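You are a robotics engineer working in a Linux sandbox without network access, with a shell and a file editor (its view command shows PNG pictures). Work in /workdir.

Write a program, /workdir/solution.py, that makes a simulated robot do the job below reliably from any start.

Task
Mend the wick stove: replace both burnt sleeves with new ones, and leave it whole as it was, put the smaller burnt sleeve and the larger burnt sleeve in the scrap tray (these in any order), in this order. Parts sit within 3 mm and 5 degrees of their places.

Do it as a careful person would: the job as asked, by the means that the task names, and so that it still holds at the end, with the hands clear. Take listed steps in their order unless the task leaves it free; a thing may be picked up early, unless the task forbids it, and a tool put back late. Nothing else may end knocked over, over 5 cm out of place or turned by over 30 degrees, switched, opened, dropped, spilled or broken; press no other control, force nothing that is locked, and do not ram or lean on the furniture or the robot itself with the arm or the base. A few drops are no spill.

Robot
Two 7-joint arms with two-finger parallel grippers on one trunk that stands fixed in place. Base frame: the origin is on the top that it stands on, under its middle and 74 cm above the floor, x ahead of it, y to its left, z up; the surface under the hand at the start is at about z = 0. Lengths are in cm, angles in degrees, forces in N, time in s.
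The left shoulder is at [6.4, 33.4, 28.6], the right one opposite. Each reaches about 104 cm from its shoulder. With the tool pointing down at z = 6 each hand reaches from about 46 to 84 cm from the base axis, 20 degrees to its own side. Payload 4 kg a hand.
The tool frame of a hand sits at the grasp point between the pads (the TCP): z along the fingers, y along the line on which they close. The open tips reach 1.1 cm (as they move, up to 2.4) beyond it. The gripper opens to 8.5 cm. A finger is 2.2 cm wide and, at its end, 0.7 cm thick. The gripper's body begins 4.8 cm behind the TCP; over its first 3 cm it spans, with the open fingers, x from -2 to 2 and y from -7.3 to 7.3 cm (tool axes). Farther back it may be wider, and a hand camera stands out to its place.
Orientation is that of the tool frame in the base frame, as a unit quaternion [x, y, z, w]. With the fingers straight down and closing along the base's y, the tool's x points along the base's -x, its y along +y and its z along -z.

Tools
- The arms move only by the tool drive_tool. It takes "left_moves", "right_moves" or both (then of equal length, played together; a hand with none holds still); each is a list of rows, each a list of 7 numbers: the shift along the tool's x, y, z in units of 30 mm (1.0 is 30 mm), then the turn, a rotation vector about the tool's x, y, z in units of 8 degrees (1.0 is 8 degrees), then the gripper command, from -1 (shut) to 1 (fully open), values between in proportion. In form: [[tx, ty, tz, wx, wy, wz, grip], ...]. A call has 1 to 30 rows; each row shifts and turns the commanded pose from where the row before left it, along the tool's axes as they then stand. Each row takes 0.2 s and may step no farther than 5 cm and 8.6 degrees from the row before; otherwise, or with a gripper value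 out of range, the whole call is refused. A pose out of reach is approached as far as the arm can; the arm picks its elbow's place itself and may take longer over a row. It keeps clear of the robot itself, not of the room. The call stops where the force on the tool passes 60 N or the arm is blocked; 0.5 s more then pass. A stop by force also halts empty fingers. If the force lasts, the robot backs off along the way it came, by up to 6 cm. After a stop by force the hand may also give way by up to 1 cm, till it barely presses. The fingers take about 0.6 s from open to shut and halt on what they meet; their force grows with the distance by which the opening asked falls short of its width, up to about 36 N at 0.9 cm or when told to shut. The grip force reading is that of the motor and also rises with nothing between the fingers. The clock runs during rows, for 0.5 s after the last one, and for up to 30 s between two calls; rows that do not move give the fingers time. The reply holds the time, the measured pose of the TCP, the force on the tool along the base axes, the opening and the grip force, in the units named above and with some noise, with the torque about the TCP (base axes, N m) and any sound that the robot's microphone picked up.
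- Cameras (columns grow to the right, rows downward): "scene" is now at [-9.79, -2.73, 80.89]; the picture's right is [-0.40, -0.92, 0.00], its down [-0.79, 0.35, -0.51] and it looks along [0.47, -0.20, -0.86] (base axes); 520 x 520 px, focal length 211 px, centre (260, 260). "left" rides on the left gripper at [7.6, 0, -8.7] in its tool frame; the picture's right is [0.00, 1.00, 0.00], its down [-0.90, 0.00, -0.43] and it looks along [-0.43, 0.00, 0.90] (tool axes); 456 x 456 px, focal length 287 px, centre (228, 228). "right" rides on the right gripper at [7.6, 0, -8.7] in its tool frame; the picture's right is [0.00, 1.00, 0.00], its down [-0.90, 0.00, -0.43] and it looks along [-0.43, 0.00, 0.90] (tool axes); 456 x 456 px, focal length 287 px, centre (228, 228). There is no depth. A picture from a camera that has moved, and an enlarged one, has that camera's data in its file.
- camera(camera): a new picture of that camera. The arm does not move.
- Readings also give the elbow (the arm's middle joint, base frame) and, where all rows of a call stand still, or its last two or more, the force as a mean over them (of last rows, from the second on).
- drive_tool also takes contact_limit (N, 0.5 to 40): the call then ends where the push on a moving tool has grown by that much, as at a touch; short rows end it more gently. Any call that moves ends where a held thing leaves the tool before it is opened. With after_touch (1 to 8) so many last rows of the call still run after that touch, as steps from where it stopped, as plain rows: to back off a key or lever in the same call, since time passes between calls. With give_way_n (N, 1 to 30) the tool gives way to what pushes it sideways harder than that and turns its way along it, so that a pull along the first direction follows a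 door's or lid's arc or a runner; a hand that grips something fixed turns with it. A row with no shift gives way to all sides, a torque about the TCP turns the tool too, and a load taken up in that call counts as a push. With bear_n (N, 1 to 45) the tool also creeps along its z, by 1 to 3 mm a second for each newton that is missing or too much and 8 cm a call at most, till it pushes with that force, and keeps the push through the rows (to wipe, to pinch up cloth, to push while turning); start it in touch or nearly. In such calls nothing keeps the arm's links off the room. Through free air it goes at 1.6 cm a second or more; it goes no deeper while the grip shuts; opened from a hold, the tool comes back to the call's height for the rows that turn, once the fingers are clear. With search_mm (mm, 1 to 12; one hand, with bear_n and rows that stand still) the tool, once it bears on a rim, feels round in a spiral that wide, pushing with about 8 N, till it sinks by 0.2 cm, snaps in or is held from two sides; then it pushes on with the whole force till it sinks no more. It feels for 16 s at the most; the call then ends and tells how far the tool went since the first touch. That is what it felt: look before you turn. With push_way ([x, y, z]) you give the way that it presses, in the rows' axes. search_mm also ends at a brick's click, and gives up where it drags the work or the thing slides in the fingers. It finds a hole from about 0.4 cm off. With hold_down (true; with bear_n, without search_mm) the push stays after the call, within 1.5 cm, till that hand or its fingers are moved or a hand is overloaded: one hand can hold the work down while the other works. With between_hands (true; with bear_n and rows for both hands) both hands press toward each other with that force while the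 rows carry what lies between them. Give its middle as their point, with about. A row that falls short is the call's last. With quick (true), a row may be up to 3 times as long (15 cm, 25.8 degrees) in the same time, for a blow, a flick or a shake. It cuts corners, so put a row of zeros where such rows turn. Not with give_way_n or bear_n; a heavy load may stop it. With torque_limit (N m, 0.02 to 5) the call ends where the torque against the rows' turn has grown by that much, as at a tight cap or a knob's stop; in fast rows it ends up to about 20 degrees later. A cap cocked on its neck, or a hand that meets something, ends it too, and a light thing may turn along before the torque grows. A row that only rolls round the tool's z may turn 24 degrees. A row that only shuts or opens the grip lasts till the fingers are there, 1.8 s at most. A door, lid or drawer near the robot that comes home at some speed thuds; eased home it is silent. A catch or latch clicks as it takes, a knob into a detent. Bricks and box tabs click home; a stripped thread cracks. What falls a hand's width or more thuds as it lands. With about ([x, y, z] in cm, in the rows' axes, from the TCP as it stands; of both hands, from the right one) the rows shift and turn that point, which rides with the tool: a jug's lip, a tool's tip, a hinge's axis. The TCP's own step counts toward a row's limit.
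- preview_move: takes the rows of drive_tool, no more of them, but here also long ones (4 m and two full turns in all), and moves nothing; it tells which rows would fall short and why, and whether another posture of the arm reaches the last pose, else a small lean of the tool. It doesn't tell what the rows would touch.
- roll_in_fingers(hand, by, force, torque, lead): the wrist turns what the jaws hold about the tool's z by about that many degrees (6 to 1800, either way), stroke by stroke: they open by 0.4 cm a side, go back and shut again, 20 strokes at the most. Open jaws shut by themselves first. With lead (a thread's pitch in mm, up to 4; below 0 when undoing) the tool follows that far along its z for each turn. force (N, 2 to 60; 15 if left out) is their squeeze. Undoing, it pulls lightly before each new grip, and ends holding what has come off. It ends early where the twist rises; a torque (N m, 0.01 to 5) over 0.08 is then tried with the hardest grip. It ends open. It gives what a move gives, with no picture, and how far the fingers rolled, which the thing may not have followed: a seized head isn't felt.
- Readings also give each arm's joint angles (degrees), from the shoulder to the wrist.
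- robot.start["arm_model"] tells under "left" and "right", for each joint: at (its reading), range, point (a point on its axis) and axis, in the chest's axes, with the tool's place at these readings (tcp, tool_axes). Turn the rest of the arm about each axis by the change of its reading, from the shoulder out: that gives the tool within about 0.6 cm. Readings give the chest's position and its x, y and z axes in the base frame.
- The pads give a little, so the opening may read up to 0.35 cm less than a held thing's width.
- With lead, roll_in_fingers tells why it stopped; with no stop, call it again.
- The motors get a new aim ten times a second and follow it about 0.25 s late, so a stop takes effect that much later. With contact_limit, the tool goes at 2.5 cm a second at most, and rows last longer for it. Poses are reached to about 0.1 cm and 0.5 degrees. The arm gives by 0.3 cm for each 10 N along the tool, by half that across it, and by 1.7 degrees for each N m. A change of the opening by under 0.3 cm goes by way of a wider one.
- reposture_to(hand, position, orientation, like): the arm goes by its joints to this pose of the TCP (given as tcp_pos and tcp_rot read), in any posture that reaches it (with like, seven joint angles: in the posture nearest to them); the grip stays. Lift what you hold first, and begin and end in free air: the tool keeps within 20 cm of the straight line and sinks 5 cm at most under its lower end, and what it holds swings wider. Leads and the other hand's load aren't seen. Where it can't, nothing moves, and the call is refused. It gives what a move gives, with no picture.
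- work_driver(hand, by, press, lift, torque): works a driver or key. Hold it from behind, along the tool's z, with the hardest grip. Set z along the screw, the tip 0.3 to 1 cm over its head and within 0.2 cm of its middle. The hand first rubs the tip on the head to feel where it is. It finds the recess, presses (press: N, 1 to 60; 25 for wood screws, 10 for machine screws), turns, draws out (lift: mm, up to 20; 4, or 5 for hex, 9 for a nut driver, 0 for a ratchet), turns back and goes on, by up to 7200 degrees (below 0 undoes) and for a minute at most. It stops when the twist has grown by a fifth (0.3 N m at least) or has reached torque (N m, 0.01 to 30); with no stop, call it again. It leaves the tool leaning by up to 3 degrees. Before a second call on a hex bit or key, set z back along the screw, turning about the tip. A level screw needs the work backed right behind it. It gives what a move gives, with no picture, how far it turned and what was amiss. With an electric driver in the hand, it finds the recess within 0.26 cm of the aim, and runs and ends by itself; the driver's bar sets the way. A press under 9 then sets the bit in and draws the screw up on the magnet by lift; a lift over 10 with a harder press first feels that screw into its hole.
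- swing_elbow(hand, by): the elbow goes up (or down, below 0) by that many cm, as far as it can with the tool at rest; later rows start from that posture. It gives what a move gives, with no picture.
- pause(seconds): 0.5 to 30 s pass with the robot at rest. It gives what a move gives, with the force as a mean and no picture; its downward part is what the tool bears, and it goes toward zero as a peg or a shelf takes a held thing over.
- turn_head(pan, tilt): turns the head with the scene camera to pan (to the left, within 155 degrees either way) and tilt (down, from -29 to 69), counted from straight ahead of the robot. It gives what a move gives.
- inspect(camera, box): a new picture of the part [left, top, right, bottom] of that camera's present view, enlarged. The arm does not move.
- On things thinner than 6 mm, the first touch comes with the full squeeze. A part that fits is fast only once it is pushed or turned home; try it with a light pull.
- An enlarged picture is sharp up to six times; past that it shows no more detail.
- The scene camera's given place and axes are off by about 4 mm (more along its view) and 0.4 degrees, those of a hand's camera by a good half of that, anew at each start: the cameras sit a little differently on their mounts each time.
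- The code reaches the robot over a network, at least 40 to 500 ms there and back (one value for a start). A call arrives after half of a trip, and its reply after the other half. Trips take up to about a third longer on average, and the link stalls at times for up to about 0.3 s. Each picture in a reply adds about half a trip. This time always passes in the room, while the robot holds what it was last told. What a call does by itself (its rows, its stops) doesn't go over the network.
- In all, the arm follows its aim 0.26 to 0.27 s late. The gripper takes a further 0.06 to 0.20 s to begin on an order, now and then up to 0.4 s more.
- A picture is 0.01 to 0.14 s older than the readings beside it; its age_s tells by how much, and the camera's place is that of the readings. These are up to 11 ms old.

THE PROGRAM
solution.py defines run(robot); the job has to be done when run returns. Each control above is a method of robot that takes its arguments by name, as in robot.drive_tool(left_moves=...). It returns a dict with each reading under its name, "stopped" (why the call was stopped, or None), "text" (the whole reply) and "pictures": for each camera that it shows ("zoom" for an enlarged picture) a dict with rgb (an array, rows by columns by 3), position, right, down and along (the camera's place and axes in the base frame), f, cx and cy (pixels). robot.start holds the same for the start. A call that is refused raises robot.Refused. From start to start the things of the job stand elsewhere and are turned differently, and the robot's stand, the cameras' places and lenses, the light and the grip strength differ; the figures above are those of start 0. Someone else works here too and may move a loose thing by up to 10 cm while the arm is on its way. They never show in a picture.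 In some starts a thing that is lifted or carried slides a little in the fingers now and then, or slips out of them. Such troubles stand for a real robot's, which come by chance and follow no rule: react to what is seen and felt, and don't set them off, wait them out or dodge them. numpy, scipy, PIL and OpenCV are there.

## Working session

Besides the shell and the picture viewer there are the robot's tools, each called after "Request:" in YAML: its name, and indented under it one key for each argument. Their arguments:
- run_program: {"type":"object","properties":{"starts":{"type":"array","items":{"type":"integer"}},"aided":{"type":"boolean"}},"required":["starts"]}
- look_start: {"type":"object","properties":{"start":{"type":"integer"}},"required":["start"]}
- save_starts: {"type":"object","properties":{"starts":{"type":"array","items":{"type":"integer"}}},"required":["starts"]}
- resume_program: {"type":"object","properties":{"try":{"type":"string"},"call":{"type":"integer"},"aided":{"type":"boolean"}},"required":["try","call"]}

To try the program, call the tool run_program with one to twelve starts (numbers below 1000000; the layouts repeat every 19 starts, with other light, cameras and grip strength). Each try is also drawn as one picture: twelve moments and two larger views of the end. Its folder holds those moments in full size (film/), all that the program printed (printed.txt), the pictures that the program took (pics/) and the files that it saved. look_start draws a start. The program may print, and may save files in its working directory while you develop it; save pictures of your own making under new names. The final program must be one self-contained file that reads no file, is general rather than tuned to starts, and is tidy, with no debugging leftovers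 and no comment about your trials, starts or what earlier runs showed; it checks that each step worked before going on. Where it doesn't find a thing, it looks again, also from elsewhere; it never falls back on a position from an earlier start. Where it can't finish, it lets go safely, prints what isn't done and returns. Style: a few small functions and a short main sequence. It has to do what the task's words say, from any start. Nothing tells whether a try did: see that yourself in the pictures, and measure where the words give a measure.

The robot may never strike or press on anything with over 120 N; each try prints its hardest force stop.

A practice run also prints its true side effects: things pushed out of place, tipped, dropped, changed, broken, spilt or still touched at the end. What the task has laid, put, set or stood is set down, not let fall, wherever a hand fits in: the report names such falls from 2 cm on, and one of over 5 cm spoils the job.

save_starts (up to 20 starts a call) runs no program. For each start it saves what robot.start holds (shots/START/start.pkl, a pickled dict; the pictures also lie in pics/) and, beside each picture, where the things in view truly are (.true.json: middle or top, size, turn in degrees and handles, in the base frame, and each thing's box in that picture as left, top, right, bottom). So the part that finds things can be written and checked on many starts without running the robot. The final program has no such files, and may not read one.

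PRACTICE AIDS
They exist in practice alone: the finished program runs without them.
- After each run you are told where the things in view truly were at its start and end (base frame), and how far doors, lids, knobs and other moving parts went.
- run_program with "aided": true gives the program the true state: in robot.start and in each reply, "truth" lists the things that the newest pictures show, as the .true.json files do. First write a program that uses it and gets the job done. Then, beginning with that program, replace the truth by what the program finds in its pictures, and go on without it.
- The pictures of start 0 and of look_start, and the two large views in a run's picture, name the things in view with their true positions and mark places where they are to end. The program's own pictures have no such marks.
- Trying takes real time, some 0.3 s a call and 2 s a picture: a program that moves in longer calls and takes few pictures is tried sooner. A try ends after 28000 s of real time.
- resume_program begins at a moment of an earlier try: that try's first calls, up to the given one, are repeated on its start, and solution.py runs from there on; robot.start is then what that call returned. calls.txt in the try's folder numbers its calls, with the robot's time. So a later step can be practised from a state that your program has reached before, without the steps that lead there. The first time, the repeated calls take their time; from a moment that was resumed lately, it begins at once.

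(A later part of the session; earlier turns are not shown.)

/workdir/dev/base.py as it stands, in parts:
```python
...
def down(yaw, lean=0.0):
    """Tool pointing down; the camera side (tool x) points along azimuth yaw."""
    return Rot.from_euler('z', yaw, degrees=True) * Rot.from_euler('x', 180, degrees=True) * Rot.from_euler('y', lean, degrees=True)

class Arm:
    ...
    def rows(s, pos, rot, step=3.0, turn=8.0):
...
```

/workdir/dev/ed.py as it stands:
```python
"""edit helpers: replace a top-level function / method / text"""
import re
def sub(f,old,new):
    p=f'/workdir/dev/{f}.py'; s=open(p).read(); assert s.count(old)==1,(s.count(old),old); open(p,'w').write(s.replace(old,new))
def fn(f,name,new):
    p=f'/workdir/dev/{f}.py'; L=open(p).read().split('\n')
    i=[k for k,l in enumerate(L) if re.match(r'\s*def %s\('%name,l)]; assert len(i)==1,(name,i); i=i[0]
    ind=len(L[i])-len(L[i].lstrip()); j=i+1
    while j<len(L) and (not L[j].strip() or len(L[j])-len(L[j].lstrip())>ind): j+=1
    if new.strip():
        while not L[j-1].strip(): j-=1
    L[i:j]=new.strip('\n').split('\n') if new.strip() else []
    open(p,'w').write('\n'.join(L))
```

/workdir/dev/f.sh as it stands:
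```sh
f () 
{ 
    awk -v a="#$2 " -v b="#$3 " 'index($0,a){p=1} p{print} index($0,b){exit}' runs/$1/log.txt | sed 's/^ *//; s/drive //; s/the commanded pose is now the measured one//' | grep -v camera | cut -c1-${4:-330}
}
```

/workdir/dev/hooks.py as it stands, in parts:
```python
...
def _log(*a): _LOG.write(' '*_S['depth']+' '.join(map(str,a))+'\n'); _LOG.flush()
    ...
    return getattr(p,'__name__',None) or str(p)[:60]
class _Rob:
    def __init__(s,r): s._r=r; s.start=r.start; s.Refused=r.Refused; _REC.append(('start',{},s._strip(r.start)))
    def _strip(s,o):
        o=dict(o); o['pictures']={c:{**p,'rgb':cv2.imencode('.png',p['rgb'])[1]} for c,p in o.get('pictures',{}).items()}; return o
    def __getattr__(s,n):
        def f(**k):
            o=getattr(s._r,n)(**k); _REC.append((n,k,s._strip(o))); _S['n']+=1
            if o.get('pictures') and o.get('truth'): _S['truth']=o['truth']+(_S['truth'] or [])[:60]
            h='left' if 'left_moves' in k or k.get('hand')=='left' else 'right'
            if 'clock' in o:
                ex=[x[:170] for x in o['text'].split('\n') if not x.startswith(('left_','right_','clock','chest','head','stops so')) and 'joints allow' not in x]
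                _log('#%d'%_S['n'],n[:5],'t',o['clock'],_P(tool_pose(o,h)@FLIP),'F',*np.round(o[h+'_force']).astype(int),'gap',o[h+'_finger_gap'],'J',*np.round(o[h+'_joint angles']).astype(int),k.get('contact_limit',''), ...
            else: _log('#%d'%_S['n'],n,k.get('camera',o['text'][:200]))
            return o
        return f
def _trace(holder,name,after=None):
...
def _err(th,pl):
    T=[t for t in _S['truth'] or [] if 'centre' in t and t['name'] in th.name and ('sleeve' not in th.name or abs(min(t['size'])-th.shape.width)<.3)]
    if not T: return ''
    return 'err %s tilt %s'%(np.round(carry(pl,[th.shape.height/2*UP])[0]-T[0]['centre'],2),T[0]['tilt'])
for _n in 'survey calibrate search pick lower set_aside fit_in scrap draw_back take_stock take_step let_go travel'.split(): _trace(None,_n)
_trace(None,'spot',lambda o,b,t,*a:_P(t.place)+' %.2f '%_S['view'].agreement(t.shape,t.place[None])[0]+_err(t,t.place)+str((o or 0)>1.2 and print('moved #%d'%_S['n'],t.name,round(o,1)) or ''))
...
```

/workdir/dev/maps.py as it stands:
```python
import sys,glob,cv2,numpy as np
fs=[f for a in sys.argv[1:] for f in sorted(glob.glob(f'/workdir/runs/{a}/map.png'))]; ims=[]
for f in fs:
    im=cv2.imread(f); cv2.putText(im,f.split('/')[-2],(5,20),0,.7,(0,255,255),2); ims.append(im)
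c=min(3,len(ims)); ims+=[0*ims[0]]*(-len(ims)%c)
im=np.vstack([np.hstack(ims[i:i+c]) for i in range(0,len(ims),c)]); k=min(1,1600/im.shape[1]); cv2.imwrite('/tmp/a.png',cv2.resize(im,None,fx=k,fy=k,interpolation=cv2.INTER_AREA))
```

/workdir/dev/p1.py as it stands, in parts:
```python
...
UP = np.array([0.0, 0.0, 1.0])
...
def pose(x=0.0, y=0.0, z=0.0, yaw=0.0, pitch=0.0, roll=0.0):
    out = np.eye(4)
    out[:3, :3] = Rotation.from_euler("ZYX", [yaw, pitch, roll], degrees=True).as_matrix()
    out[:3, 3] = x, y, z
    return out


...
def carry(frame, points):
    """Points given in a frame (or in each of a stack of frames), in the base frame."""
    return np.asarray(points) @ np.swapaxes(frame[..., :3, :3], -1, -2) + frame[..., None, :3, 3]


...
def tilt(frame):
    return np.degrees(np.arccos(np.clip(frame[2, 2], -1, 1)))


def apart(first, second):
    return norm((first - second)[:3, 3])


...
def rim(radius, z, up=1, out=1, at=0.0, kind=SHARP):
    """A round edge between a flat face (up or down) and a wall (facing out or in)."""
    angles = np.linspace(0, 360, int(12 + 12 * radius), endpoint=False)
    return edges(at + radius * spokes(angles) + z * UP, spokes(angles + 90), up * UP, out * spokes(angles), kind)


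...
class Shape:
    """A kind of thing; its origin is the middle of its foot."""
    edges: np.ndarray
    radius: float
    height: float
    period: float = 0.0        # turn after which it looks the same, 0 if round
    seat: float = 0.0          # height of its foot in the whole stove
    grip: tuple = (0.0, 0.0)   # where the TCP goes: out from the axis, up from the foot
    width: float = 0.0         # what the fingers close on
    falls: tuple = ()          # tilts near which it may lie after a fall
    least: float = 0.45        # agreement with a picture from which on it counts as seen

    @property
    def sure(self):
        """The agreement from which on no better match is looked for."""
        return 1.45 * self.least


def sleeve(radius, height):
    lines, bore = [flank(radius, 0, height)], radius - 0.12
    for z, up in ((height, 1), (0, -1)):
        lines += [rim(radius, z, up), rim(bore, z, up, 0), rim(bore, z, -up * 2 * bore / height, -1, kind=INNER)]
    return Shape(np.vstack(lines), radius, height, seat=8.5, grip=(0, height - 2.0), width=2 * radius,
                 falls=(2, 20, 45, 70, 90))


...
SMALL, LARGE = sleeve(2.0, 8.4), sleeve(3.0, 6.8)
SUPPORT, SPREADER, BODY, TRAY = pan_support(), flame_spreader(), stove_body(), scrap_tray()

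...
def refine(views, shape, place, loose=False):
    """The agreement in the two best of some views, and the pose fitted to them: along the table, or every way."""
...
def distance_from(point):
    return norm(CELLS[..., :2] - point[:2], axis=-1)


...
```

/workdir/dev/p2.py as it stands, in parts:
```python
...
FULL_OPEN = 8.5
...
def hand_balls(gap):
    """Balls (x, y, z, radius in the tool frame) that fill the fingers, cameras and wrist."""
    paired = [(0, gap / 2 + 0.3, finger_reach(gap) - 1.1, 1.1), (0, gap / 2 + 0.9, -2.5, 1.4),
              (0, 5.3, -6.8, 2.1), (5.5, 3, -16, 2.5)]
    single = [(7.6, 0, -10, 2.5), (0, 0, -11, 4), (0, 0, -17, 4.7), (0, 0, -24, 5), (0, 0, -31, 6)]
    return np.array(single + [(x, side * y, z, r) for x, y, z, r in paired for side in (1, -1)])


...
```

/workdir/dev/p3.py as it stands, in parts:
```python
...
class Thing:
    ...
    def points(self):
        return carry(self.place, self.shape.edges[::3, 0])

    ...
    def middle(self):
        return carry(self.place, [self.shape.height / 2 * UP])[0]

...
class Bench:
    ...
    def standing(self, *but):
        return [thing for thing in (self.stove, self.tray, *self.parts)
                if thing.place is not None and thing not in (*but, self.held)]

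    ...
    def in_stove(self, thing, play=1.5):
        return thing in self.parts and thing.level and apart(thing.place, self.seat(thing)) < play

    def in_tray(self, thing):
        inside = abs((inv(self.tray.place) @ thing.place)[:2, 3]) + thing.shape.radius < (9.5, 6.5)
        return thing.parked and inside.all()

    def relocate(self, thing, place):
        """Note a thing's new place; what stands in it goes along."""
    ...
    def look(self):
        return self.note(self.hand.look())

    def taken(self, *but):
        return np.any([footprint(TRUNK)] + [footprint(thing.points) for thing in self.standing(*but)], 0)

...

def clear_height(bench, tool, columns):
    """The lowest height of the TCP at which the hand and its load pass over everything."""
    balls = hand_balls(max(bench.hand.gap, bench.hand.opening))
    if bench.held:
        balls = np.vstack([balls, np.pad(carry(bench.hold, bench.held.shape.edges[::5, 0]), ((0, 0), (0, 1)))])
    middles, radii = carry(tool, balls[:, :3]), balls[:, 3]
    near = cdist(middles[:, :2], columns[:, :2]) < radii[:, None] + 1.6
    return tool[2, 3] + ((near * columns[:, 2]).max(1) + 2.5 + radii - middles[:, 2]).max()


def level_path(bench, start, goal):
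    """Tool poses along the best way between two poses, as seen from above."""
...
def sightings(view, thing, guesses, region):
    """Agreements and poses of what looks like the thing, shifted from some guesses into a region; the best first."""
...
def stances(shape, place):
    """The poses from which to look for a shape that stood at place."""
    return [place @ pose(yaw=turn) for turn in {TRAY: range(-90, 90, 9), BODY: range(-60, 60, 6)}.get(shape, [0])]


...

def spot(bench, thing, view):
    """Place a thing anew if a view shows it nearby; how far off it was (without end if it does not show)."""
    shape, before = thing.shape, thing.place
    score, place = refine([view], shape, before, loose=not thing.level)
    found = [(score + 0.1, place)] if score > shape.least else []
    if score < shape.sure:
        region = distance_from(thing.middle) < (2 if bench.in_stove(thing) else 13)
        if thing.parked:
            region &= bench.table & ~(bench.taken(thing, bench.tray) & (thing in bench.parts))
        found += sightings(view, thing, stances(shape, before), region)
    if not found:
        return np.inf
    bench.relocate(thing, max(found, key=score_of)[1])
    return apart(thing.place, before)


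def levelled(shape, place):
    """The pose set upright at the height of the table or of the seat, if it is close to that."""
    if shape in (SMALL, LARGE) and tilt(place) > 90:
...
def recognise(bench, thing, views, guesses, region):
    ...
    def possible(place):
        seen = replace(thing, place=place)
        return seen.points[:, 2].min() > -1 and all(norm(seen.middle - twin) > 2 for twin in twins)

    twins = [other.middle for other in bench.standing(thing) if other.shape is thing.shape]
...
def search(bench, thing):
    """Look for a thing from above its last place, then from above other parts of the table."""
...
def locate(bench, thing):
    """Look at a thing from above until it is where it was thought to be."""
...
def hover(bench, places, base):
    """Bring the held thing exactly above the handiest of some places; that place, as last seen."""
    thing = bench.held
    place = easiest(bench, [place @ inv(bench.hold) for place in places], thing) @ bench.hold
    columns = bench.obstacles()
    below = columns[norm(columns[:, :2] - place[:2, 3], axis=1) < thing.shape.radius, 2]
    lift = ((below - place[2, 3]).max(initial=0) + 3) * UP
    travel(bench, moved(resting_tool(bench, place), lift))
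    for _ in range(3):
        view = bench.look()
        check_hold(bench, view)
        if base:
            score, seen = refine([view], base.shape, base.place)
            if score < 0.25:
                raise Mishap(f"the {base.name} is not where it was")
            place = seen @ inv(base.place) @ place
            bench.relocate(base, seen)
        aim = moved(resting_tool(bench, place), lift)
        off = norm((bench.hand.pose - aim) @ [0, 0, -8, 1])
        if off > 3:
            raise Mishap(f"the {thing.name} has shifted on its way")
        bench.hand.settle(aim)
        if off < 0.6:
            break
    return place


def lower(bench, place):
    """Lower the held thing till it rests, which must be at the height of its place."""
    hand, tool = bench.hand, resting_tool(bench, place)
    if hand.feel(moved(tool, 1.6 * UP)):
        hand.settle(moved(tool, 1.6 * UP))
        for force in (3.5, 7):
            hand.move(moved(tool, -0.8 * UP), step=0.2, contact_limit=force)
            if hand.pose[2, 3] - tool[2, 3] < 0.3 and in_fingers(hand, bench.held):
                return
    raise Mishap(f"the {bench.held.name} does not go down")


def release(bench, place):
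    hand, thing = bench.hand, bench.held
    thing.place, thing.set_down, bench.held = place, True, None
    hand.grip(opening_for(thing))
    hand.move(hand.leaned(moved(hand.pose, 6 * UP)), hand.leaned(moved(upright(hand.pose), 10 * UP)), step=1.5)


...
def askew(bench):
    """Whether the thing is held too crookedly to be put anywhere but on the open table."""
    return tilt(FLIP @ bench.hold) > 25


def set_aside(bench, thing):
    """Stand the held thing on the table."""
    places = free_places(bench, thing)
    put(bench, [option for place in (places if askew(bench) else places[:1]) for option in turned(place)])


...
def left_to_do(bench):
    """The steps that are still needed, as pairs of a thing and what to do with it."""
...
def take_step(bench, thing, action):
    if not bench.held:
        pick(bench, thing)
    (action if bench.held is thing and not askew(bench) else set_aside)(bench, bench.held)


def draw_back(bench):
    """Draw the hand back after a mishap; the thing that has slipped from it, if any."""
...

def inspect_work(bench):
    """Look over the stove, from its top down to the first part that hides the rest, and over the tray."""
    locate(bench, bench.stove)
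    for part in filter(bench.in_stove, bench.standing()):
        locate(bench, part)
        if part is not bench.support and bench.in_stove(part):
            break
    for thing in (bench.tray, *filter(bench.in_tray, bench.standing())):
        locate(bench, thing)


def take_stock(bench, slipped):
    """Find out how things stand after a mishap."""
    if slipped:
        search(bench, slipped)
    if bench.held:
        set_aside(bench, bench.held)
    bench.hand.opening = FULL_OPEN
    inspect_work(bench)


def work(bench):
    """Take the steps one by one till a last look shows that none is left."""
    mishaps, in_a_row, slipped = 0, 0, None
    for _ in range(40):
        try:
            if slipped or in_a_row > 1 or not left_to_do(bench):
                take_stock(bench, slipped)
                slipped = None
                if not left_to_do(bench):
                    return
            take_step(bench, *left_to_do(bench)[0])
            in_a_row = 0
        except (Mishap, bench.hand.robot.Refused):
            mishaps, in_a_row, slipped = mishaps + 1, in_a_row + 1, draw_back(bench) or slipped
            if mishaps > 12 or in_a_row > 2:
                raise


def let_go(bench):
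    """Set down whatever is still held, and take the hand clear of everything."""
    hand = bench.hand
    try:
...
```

View /tmp/a.png

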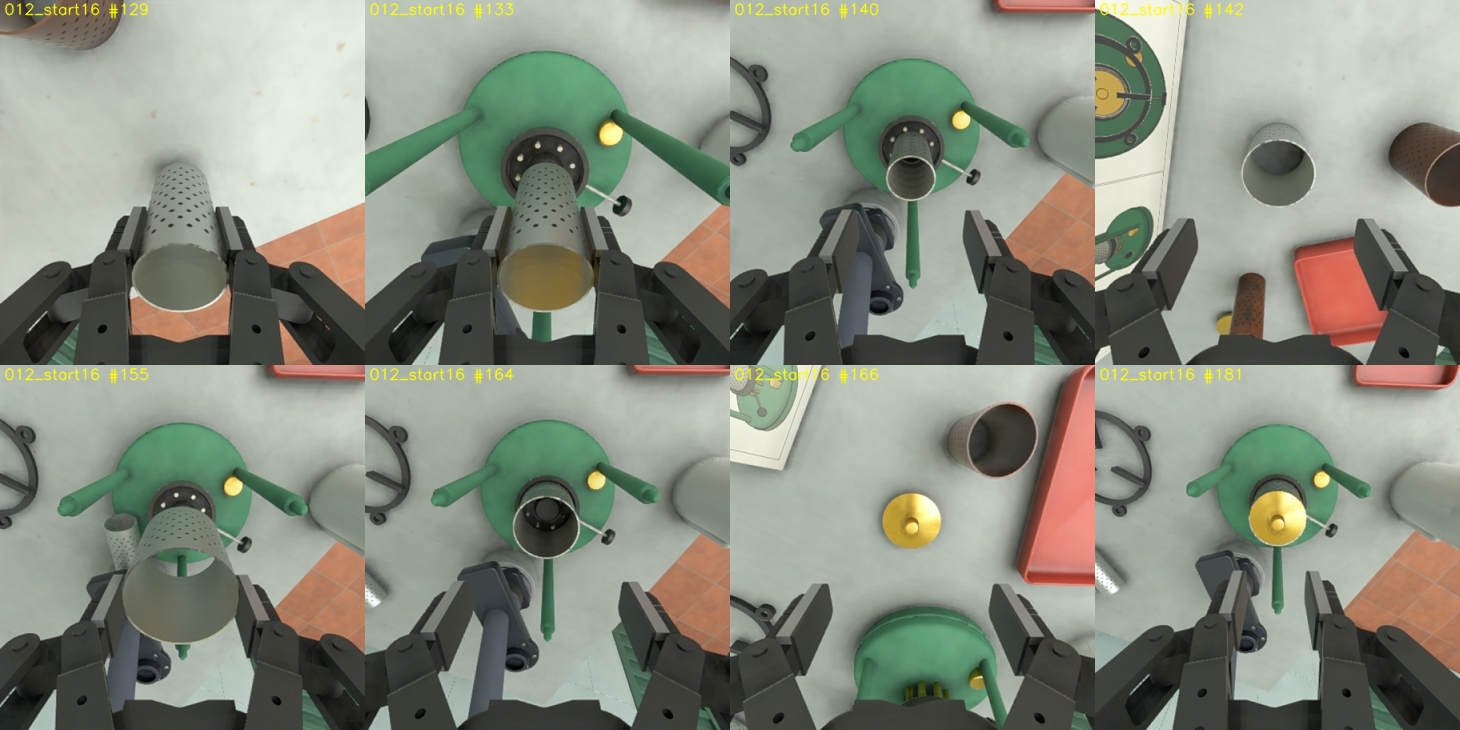

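```bash
cd /workdir; python3 - <<'E'
import sys; sys.path.insert(0,'/workdir/dev')
from ed import *
sub('p1','''    falls: tuple = ()  ''','''    slack: float = 0.0         # extra height at which it is carried, as it can slide far down the fingers
    falls: tuple = ()  ''')
sub('p1','''                 falls=(2, 20, 45, 70, 90))''','''                 slack=2.2, falls=(2, 20, 45, 70, 90))''')
sub('p1','''SUPPORT, SPREADER, BODY''','''SMALL_RIM = replace(SMALL, edges=np.vstack([rim(2.0, 8.4), rim(1.88, 8.4)]))
SUPPORT, SPREADER, BODY''')
fn('p3','clear_height','''
def clear_height(bench, tool, columns):
    """The lowest height of the TCP at which the hand and its load pass over everything."""
    balls = hand_balls(max(bench.hand.gap, bench.hand.opening))
    middles, radii = carry(tool, balls[:, :3]), balls[:, 3]
    if bench.held:
        load = replace(bench.held, place=tool @ bench.hold).points - bench.held.shape.slack * UP
        middles, radii = np.vstack([middles, load]), np.pad(radii, (0, len(load)))
    near = cdist(middles[:, :2], columns[:, :2]) < radii[:, None] + 1.6
    return tool[2, 3] + ((near * columns[:, 2]).max(1) + 2.5 + radii - middles[:, 2]).max()
''')
sub('p3','.max(initial=0) + 3) * UP','.max(initial=0) + 2.8 + thing.shape.slack) * UP')
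sub('p3','if hand.pose[2, 3] - tool[2, 3] < 0.3 and','if -0.55 < hand.pose[2, 3] - tool[2, 3] < 0.3 and')
sub('p3','does not go down")','does not come to rest where it should")')
sub('p3','''    def in_tray(self''','''    def stack(self):
        """The parts in the stove, from the top down."""
        return list(filter(self.in_stove, self.standing()))

    def in_tray(self''')
fn('p3','spot','''
def spot(bench, thing, view):
    """Place a thing anew if a view shows it nearby; how far off it was (without end if it does not show)."""
    shape, before = thing.shape, thing.place
    if shape is SMALL and bench.in_stove(thing) and any(part.shape is LARGE for part in bench.stack()):
        shape = SMALL_RIM
    score, place = refine([view], shape, before, loose=not thing.level)
    found = [(score + 0.1, place)] if score > shape.least else []
    if score < shape.sure:
        region = distance_from(thing.middle) < (2 if bench.in_stove(thing) else 13)
        if thing.parked:
            region &= bench.table & ~(bench.taken(thing, bench.tray) & (thing in bench.parts))
        found += sightings(view, replace(thing, shape=shape), stances(shape, before), region)
    if not found:
        return np.inf
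    bench.relocate(thing, max(found, key=score_of)[1])
    return apart(thing.place, before)
''')
fn('p3','put','''
def showing(bench, base):
    """The parts in the stove or the tray that can be seen from above."""
    if base is bench.tray:
        return [part for part in bench.standing(bench.stove, bench.tray) if bench.in_tray(part)]
    return [part for part in bench.stack() if bench.spreader not in bench.stack() or part.shape.seat >= SPREADER.seat]


def put(bench, places, base=None):
    """Set the held thing down at one of some places on a base, let go, and see how things then stand."""
    thing, place = bench.held, hover(bench, places, base)
    lower(bench, place)
    release(bench, place)
    view = bench.look()
    for other in [base, *showing(bench, base)] if base else [thing]:
        if spot(bench, other, view) > 2 and other is not base:
            locate(bench, other)
''')
fn('p3','inspect_work','')
sub('p3','''    inspect_work(bench)
''','''    for base in (bench.stove, bench.tray):
        locate(bench, base)
        for part in bench.parts:
            if part in showing(bench, base):
                locate(bench, part)
''')
fn('p3','work','''
def work(bench):
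    """Take the steps one by one till a last look shows that none is left."""
    mishaps, in_a_row, astray, thing = 0, 0, None, None
    for _ in range(40):
        try:
            if astray or in_a_row > 1 or not left_to_do(bench):
                take_stock(bench, astray)
                astray = None
                if not left_to_do(bench):
                    return
            thing, action = left_to_do(bench)[0]
            take_step(bench, thing, action)
            in_a_row, thing = 0, None
        except (Mishap, bench.hand.robot.Refused):
            mishaps, in_a_row, astray = mishaps + 1, in_a_row + 1, draw_back(bench) or astray
            if in_a_row > 1 and not bench.held:
                astray = astray or thing
            if mishaps > 14 or in_a_row > 4:
                raise
''')
sub('p3','''def take_stock(bench, slipped):
    """Find out how things stand after a mishap."""
    if slipped:
        search(bench, slipped)
    if bench.held:
        set_aside(bench, bench.held)
''','''def take_stock(bench, astray):
    """Free the hand, find the thing that has gone astray, and look over the stove and the tray."""
    if bench.held:
        set_aside(bench, bench.held)
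    if astray:
        search(bench, astray)
''')
E
. dev/f.sh; f 012_start16 64 82 170; echo; f 012_start14 138 152 170;  echo; f 012_start17 67 82 170; grep -h -B3 "let_go" runs/012*/log.txt | grep spot | cut -c1-100; for d in runs/012*; do tail -22 $d/log.txt | grep spot | tail -3 | head -1; done; python3 dev/maps.py '012*'
```

```text
#64 t 195.2 <11.99 -10.60 14.81|-14.8 0.1 -0.0> F -1 0 0 gap 5.96 J 58 6 -18 136 3 38 -93 10
< check_hold None larger burnt sleeve <0.06 -0.01 -4.82|-1.7 -0.7 1.0> 0.69 err [-0.02 -0.07 -0.01] tilt 0
> set_aside  larger burnt sleeve
> travel  <46.02 -46.91 7.82|-13.3 0.7 179.0>
#66 t 198.3 <15.42 -11.45 24.30|-14.8 0.4 0.1> F 0 0 0 gap 0.0 J 52 -5 -13 124 -2 61 -78  !! stopped in row 7 (right hand): the held thing left the tool; 
MISHAP the arm was stopped on its way
> draw_back 
#67 t 199.3 <15.42 -11.45 24.29|-14.7 0.4 0.1> F 0 0 0 gap 0.0 J 52 -5 -13 124 -2 61 -78 
#68 t 200.5 <15.42 -11.45 24.29|-14.7 0.4 0.1> F 1 0 0 gap 2.0 J 52 -5 -13 124 -2 61 -78 
#69 t 202.5 <15.37 -11.47 32.30|-14.7 0.4 0.1> F 0 0 0 gap 2.0 J 50 -10 -12 112 -2 78 -77 
< draw_back larger burnt sleeve 
> take_stock  larger burnt sleeve
> search  larger burnt sleeve
> travel  <16.26 -9.64 38.00|-49.2 0.0 180.0>
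#70 t 205.7 <16.21 -9.67 38.03|-49.3 -0.0 -0.1> F 1 0 -1 gap 8.49 J 45 -8 -17 100 -2 88 -111 
> travel  <16.26 -9.64 38.00|65.8 0.0 180.0>
#72 t 210.6 <16.23 -9.61 37.91|65.8 -0.0 -0.2> F 0 0 1 gap 8.49 J 59 -8 -6 100 -1 88 1 
> travel  <16.26 -9.64 38.00|-179.2 0.0 180.0>
#74 t 215.4 <16.19 -9.60 38.03|-179.2 -0.1 -0.2> F 0 0 -1 gap 8.49 J 73 -8 6 101 1 88 114 
< recognise [0.39 <13.70 -11.06 -0.00|0.0 0.0 0.0>] larger burnt sleeve err [ 1.7  -0.36 -8.5 ] tilt 0
< recognise [0.66 <11.95 -10.64 8.50|-15.0 0.0 0.0>] larger burnt sleeve err [-0.05  0.06  0.  ] tilt 0
> travel  <12.00 -10.59 32.00|105.0 0.0 180.0>
#76 t 220.7 <12.01 -10.60 31.97|105.3 0.2 0.1> F -1 0 0 gap 8.49 J 64 -10 -8 113 -1 77 33 
< spot 0.02 <12.00 -10.58 0.00|-14.9 0.0 0.0> 0.62 
> travel  <11.96 -10.63 23.30|105.1 0.0 180.0>
#78 t 223.2 <11.96 -10.58 23.28|105.0 0.1 -0.2> F 0 0 0 gap 8.49 J 64 -5 -10 126 -1 59 31 
< sightings [[0.61 <12.04 -10.66 8.50|-14.9 0.0 0.0>]] larger burnt sleeve tint [0.57 0.42] err [0.04 0.04 0.  ] tilt 0
< spot 0.09 <12.04 -10.66 8.50|-14.9 0.0 0.0> 0.61 err [0.04 0.04 0.  ] tilt 0
> travel  <30.00 -32.19 21.00|73.6 0.0 -180.0>
#80 t 228.0 <29.88 -32.18 20.89|73.7 0.1 0.1> F 0 -1 -1 gap 8.49 J 25 -2 23 129 1 53 71 
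< spot 0.29 <29.97 -32.47 -0.00|-16.3 0.0 0.0> 0.85 err [-0.33  0.03 -0.  ] tilt 0
> pick  larger burnt sleeve
> travel  <12.04 -10.66 23.30|105.1 0.0 180.0>
#82 t 232.7 <12.12 -10.59 23.34|105.0 -0.3 0.0> F -1 -1 0 gap 8.49 J 67 -5 -7 126 -1 59 32 

#138 t 324.1 <30.03 -10.89 5.50|-14.8 -0.0 -0.2> F 0 0 -1 gap 1.36 J 40 29 -3 128 4 23 -61 10
< check_hold None flame spreader <0.02 0.03 -3.97|0.1 0.7 1.4> 0.75 err [-0.04 -0.01 -0.02] tilt 0
> fit_in  flame spreader
> travel  <11.99 -10.56 23.87|-15.0 -0.7 178.6>
#140 t 326.8 <24.23 -12.74 15.08|-14.8 -0.1 -0.5> F 0 0 0 gap 0.04 J 43 10 -6 130 2 41 -65  !! stopped in row 9 (right hand): the held thing left the tool; 
MISHAP the arm was stopped on its way
> draw_back 
#141 t 327.8 <24.21 -12.77 14.99|-14.8 0.1 -0.5> F -1 0 -1 gap 0.04 J 43 10 -6 130 2 40 -65 
#142 t 328.9 <24.21 -12.77 14.98|-14.8 0.1 -0.5> F 0 0 0 gap 2.0 J 43 10 -6 130 2 40 -65 
#143 t 330.9 <24.14 -12.80 22.85|-14.8 0.1 -0.5> F 1 0 0 gap 2.0 J 42 1 -6 121 0 58 -63 
< draw_back flame spreader 
> take_stock  flame spreader
> search  flame spreader
> travel  <24.22 -12.77 38.00|-66.2 0.0 180.0>
#144 t 335.3 <24.20 -12.76 37.88|-66.1 -0.1 0.2> F 1 -1 0 gap 8.53 J 40 -6 -7 98 0 87 -113 
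> travel  <24.22 -12.77 38.00|48.8 0.0 180.0>
#146 t 340.0 <24.26 -12.76 38.10|48.7 -0.0 0.1> F 0 0 -1 gap 8.53 J 46 -6 -1 98 0 87 1 
> travel  <24.22 -12.77 38.00|163.8 0.0 180.0>
#148 t 344.7 <24.21 -12.90 38.08|163.7 -0.1 -0.2> F 0 0 0 gap 8.53 J 58 -6 9 99 1 87 115 
< recognise [0.80 <27.52 -14.48 0.00|0.0 0.0 0.0>] flame spreader err [ 0.02 -0.08 -0.05] tilt 0
> travel  <12.03 -10.64 32.00|105.0 0.0 180.0>
#150 t 348.7 <11.93 -10.63 32.04|105.5 0.0 0.0> F 0 0 0 gap 8.53 J 61 -10 -11 113 -2 77 34 
< spot 0.03 <12.06 -10.64 0.00|-15.1 0.0 0.0> 0.63 
> travel  <12.09 -10.59 23.30|104.9 0.0 180.0>
#152 t 351.0 <12.25 -10.57 23.36|105.0 0.2 0.1> F 0 0 0 gap 8.53 J 61 -5 -12 126 -1 59 33 

#67 t 170.0 <12.13 -10.52 14.83|-15.1 -0.1 0.0> F 0 1 -1 gap 5.96 J 68 6 -7 136 1 38 -91 10
< check_hold None larger burnt sleeve <-0.06 0.02 -4.82|-2.2 -0.1 0.1> 0.74 err [-0.03  0.01  0.01] tilt 0
> set_aside  larger burnt sleeve
> travel  <31.06 -3.02 7.82|-12.8 0.1 179.9>
#69 t 173.0 <18.60 -12.02 23.95|-14.5 0.5 -0.1> F 0 0 0 gap 0.0 J 59 -4 1 124 0 60 -72  !! stopped in row 9 (right hand): the held thing left the tool; 
MISHAP the arm was stopped on its way
> draw_back 
#70 t 174.1 <18.55 -11.99 23.99|-14.4 0.5 -0.1> F 1 0 0 gap 0.0 J 59 -4 1 124 0 60 -73 
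#71 t 175.7 <18.55 -11.99 23.99|-14.4 0.5 -0.1> F 1 0 1 gap 2.02 J 59 -4 1 124 0 60 -73 
#72 t 177.7 <18.58 -11.96 32.03|-14.4 0.5 -0.1> F 0 -1 0 gap 2.02 J 58 -8 0 112 0 77 -73 
< draw_back larger burnt sleeve 
> take_stock  larger burnt sleeve
> search  larger burnt sleeve
> travel  <18.99 -11.03 38.00|-55.1 0.0 180.0>
#73 t 181.3 <18.84 -11.03 38.17|-55.0 -0.2 -0.0> F 0 0 0 gap 8.51 J 53 -8 -5 100 -1 88 -113 
> travel  <18.99 -11.03 38.00|59.9 0.0 180.0>
#75 t 186.2 <19.06 -10.97 37.89|59.7 0.2 -0.0> F 0 0 0 gap 8.51 J 66 -8 5 101 1 88 0 
> travel  <18.99 -11.03 38.00|174.9 0.0 180.0>
#77 t 191.0 <19.00 -11.00 37.96|174.8 -0.0 -0.3> F 0 0 0 gap 8.51 J 79 -9 16 101 2 87 112 
< recognise [0.53 <12.01 -10.58 -0.00|0.0 0.0 0.0>] larger burnt sleeve err [ 0.01  0.02 -8.5 ] tilt 0
< recognise [0.75 <11.96 -10.48 8.50|-15.0 0.0 0.0>] larger burnt sleeve err [-0.04  0.12  0.  ] tilt 0
> travel  <12.02 -10.55 32.00|105.0 0.0 180.0>
#79 t 196.2 <12.10 -10.62 32.00|105.3 0.0 0.0> F -1 1 0 gap 8.51 J 74 -10 0 113 0 77 31 
< spot 0.03 <12.01 -10.53 0.00|-15.0 0.0 0.0> 0.63 
> travel  <11.94 -10.46 23.30|105.0 0.0 -180.0>
#81 t 198.6 <11.79 -10.46 23.24|104.8 0.1 -0.1> F 1 1 1 gap 8.51 J 74 -5 -2 126 0 59 30 
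 < spot 0.31 <34.29 -27.01 0.40|-18.3 0.0 0.0> 0.80 err [-0.01 -0.01  0.  ] tilt 0
 < spot 0.39 <37.14 -25.34 0.40|99.8 0.0 0.0> 0.82 err [0.04 0.06 0.  ] tilt 0
 < spot 0.08 <29.68 16.01 0.40|-99.3 0.0 0.0> 0.83 err [ 0.08 -0.19  0.  ] tilt 0
 < spot 0.28 <38.84 -34.10 0.40|1.1 0.0 0.0> 0.81 err [-0.06  0.    0.  ] tilt 0
 < spot 0.15 <39.66 -31.12 0.40|-14.8 0.0 0.0> 0.73 err [-0.04 -0.02  0.  ] tilt 0
 < spot 0.24 <34.38 -31.31 0.40|-9.1 0.0 0.0> 0.84 err [ 0.08 -0.01  0.  ] tilt 0
 < spot 0.11 <34.33 -47.71 0.40|27.8 0.0 0.0> 0.77 err [-0.07 -0.01  0.  ] tilt 0
 < spot 0.15 <28.76 -26.09 -0.00|11.7 0.0 0.0> 0.84 err [-0.14  0.11 -0.  ] tilt 0
  < spot inf <12.37 -10.62 16.20|-15.0 0.0 0.0> 0.36 err [ 0.27 -0.02  1.55] tilt 0
 < spot 0.11 <34.90 -21.01 -0.00|-80.2 0.0 0.0> 0.72 err [ 0.2   0.09 -0.  ] tilt 0
 < spot 0.24 <24.24 16.18 -0.00|20.7 0.0 0.0> 0.66 err [-0.06  0.08 -0.  ] tilt 0
 < spot 0.28 <43.60 -36.74 -0.00|-58.9 0.0 0.0> 0.82 err [ 0.1   0.36 -0.  ] tilt 0
 < spot 0.07 <36.00 -35.37 -0.00|30.2 0.0 0.0> 0.79 err [-0.2   0.23 -0.  ] tilt 0
 < spot 0.28 <29.39 -29.74 -0.00|5.9 0.0 0.0> 0.84 err [-0.01  0.26 -0.  ] tilt 0
 < spot 0.31 <30.08 -44.07 -0.00|-62.2 0.0 0.0> 0.73 err [ 0.08  0.33 -0.  ] tilt 0
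```

View /tmp/a.png

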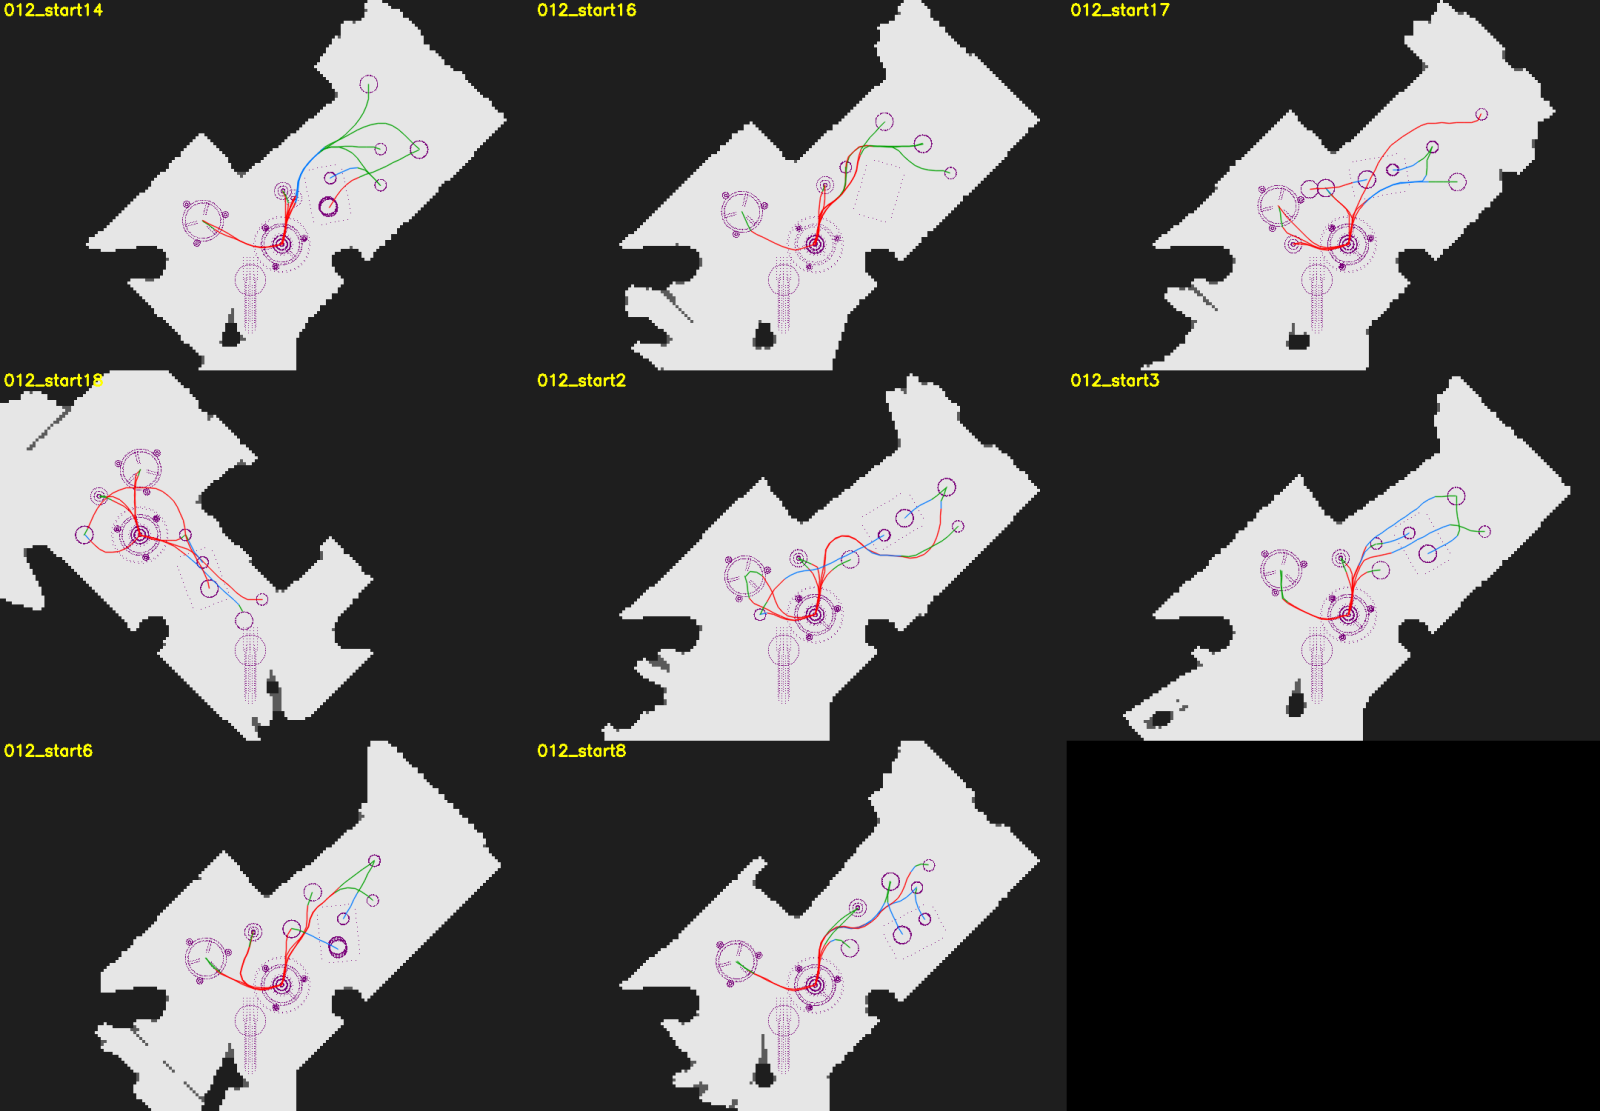

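```bash
cd /workdir; python3 - <<'E'
import sys; sys.path.insert(0,'/workdir/dev')
from ed import *
sub('p3','''        return seen.points[:, 2].min() > -1 and all(norm(seen.middle - twin) > 2 for twin in twins)
''','''        ground = 4 * (norm((seen.points - bench.stove.middle)[:, :2], axis=1) < 7) * (thing is not bench.stove)
        return (seen.points[:, 2] > ground - 1).all() and all(norm(seen.middle - twin) > 2 for twin in twins)
''')
sub('hooks','''            o=getattr(s._r,n)(**k); _REC''','''            k,dropped=_maybe_drop(s,n,k); o=getattr(s._r,n)(**k)
            if dropped: o=dict(o,stopped='test')
            _REC''')
sub('hooks','''class _Rob:''','''_DROPS=0
def _maybe_drop(s,n,k):
    b=_S.get('bench')
    if not(_DROPS and n=='drive_tool' and b and b.held and any(f.name=='glide' for f in _tb.extract_stack())) or askew(b): return k,False
    if 'rng' not in _S: _S['rng']=np.random.default_rng(int(abs(sum(s.start['left_tcp_pos']+s.start['right_tcp_pos']))*100)); _S['due']=set(_S['rng'].choice(11,_DROPS,replace=False)); _S['carry']=-1
    if _S.get('last') is b.held.place: return k,False
    _S['last']=b.held.place; _S['carry']+=1
    if _S['carry'] not in _S['due']: return k,False
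    key=b.hand.side+'_moves'; rows=k[key]; r=min(int(_S['rng'].integers(1,11)),len(rows)-3)
    print('TEST DROP #%d'%(_S['n']+1),b.held.name,r); _log('TEST DROP')
    return {key:rows[:r]+[row[:6]+[2*(b.held.shape.width+1.0)/FULL_OPEN-1] for row in rows[r:r+5]]},True
class _Rob:''')
sub('hooks',"""for _n in 'survey calibrate search pick""","""_trace(None,'search',lambda o,b,t:str(print('found #%d'%_S['n'],t.name,t.middle.round(),round(tilt(t.place)),_err(t,t.place))))
for _n in 'survey calibrate pick""")
E
cat > dev/build.sh <<'E'
cd /workdir; cat dev/p1.py dev/p2.py dev/p3.py > solution.py; [ "$1" = final ] || sed "s/^_DROPS=0/_DROPS=${1:-0}/" dev/hooks.py >> solution.py; python3 -m py_compile solution.py; rm -rf __pycache__
E
sh dev/build.sh 3
```

```text
(no output)
```

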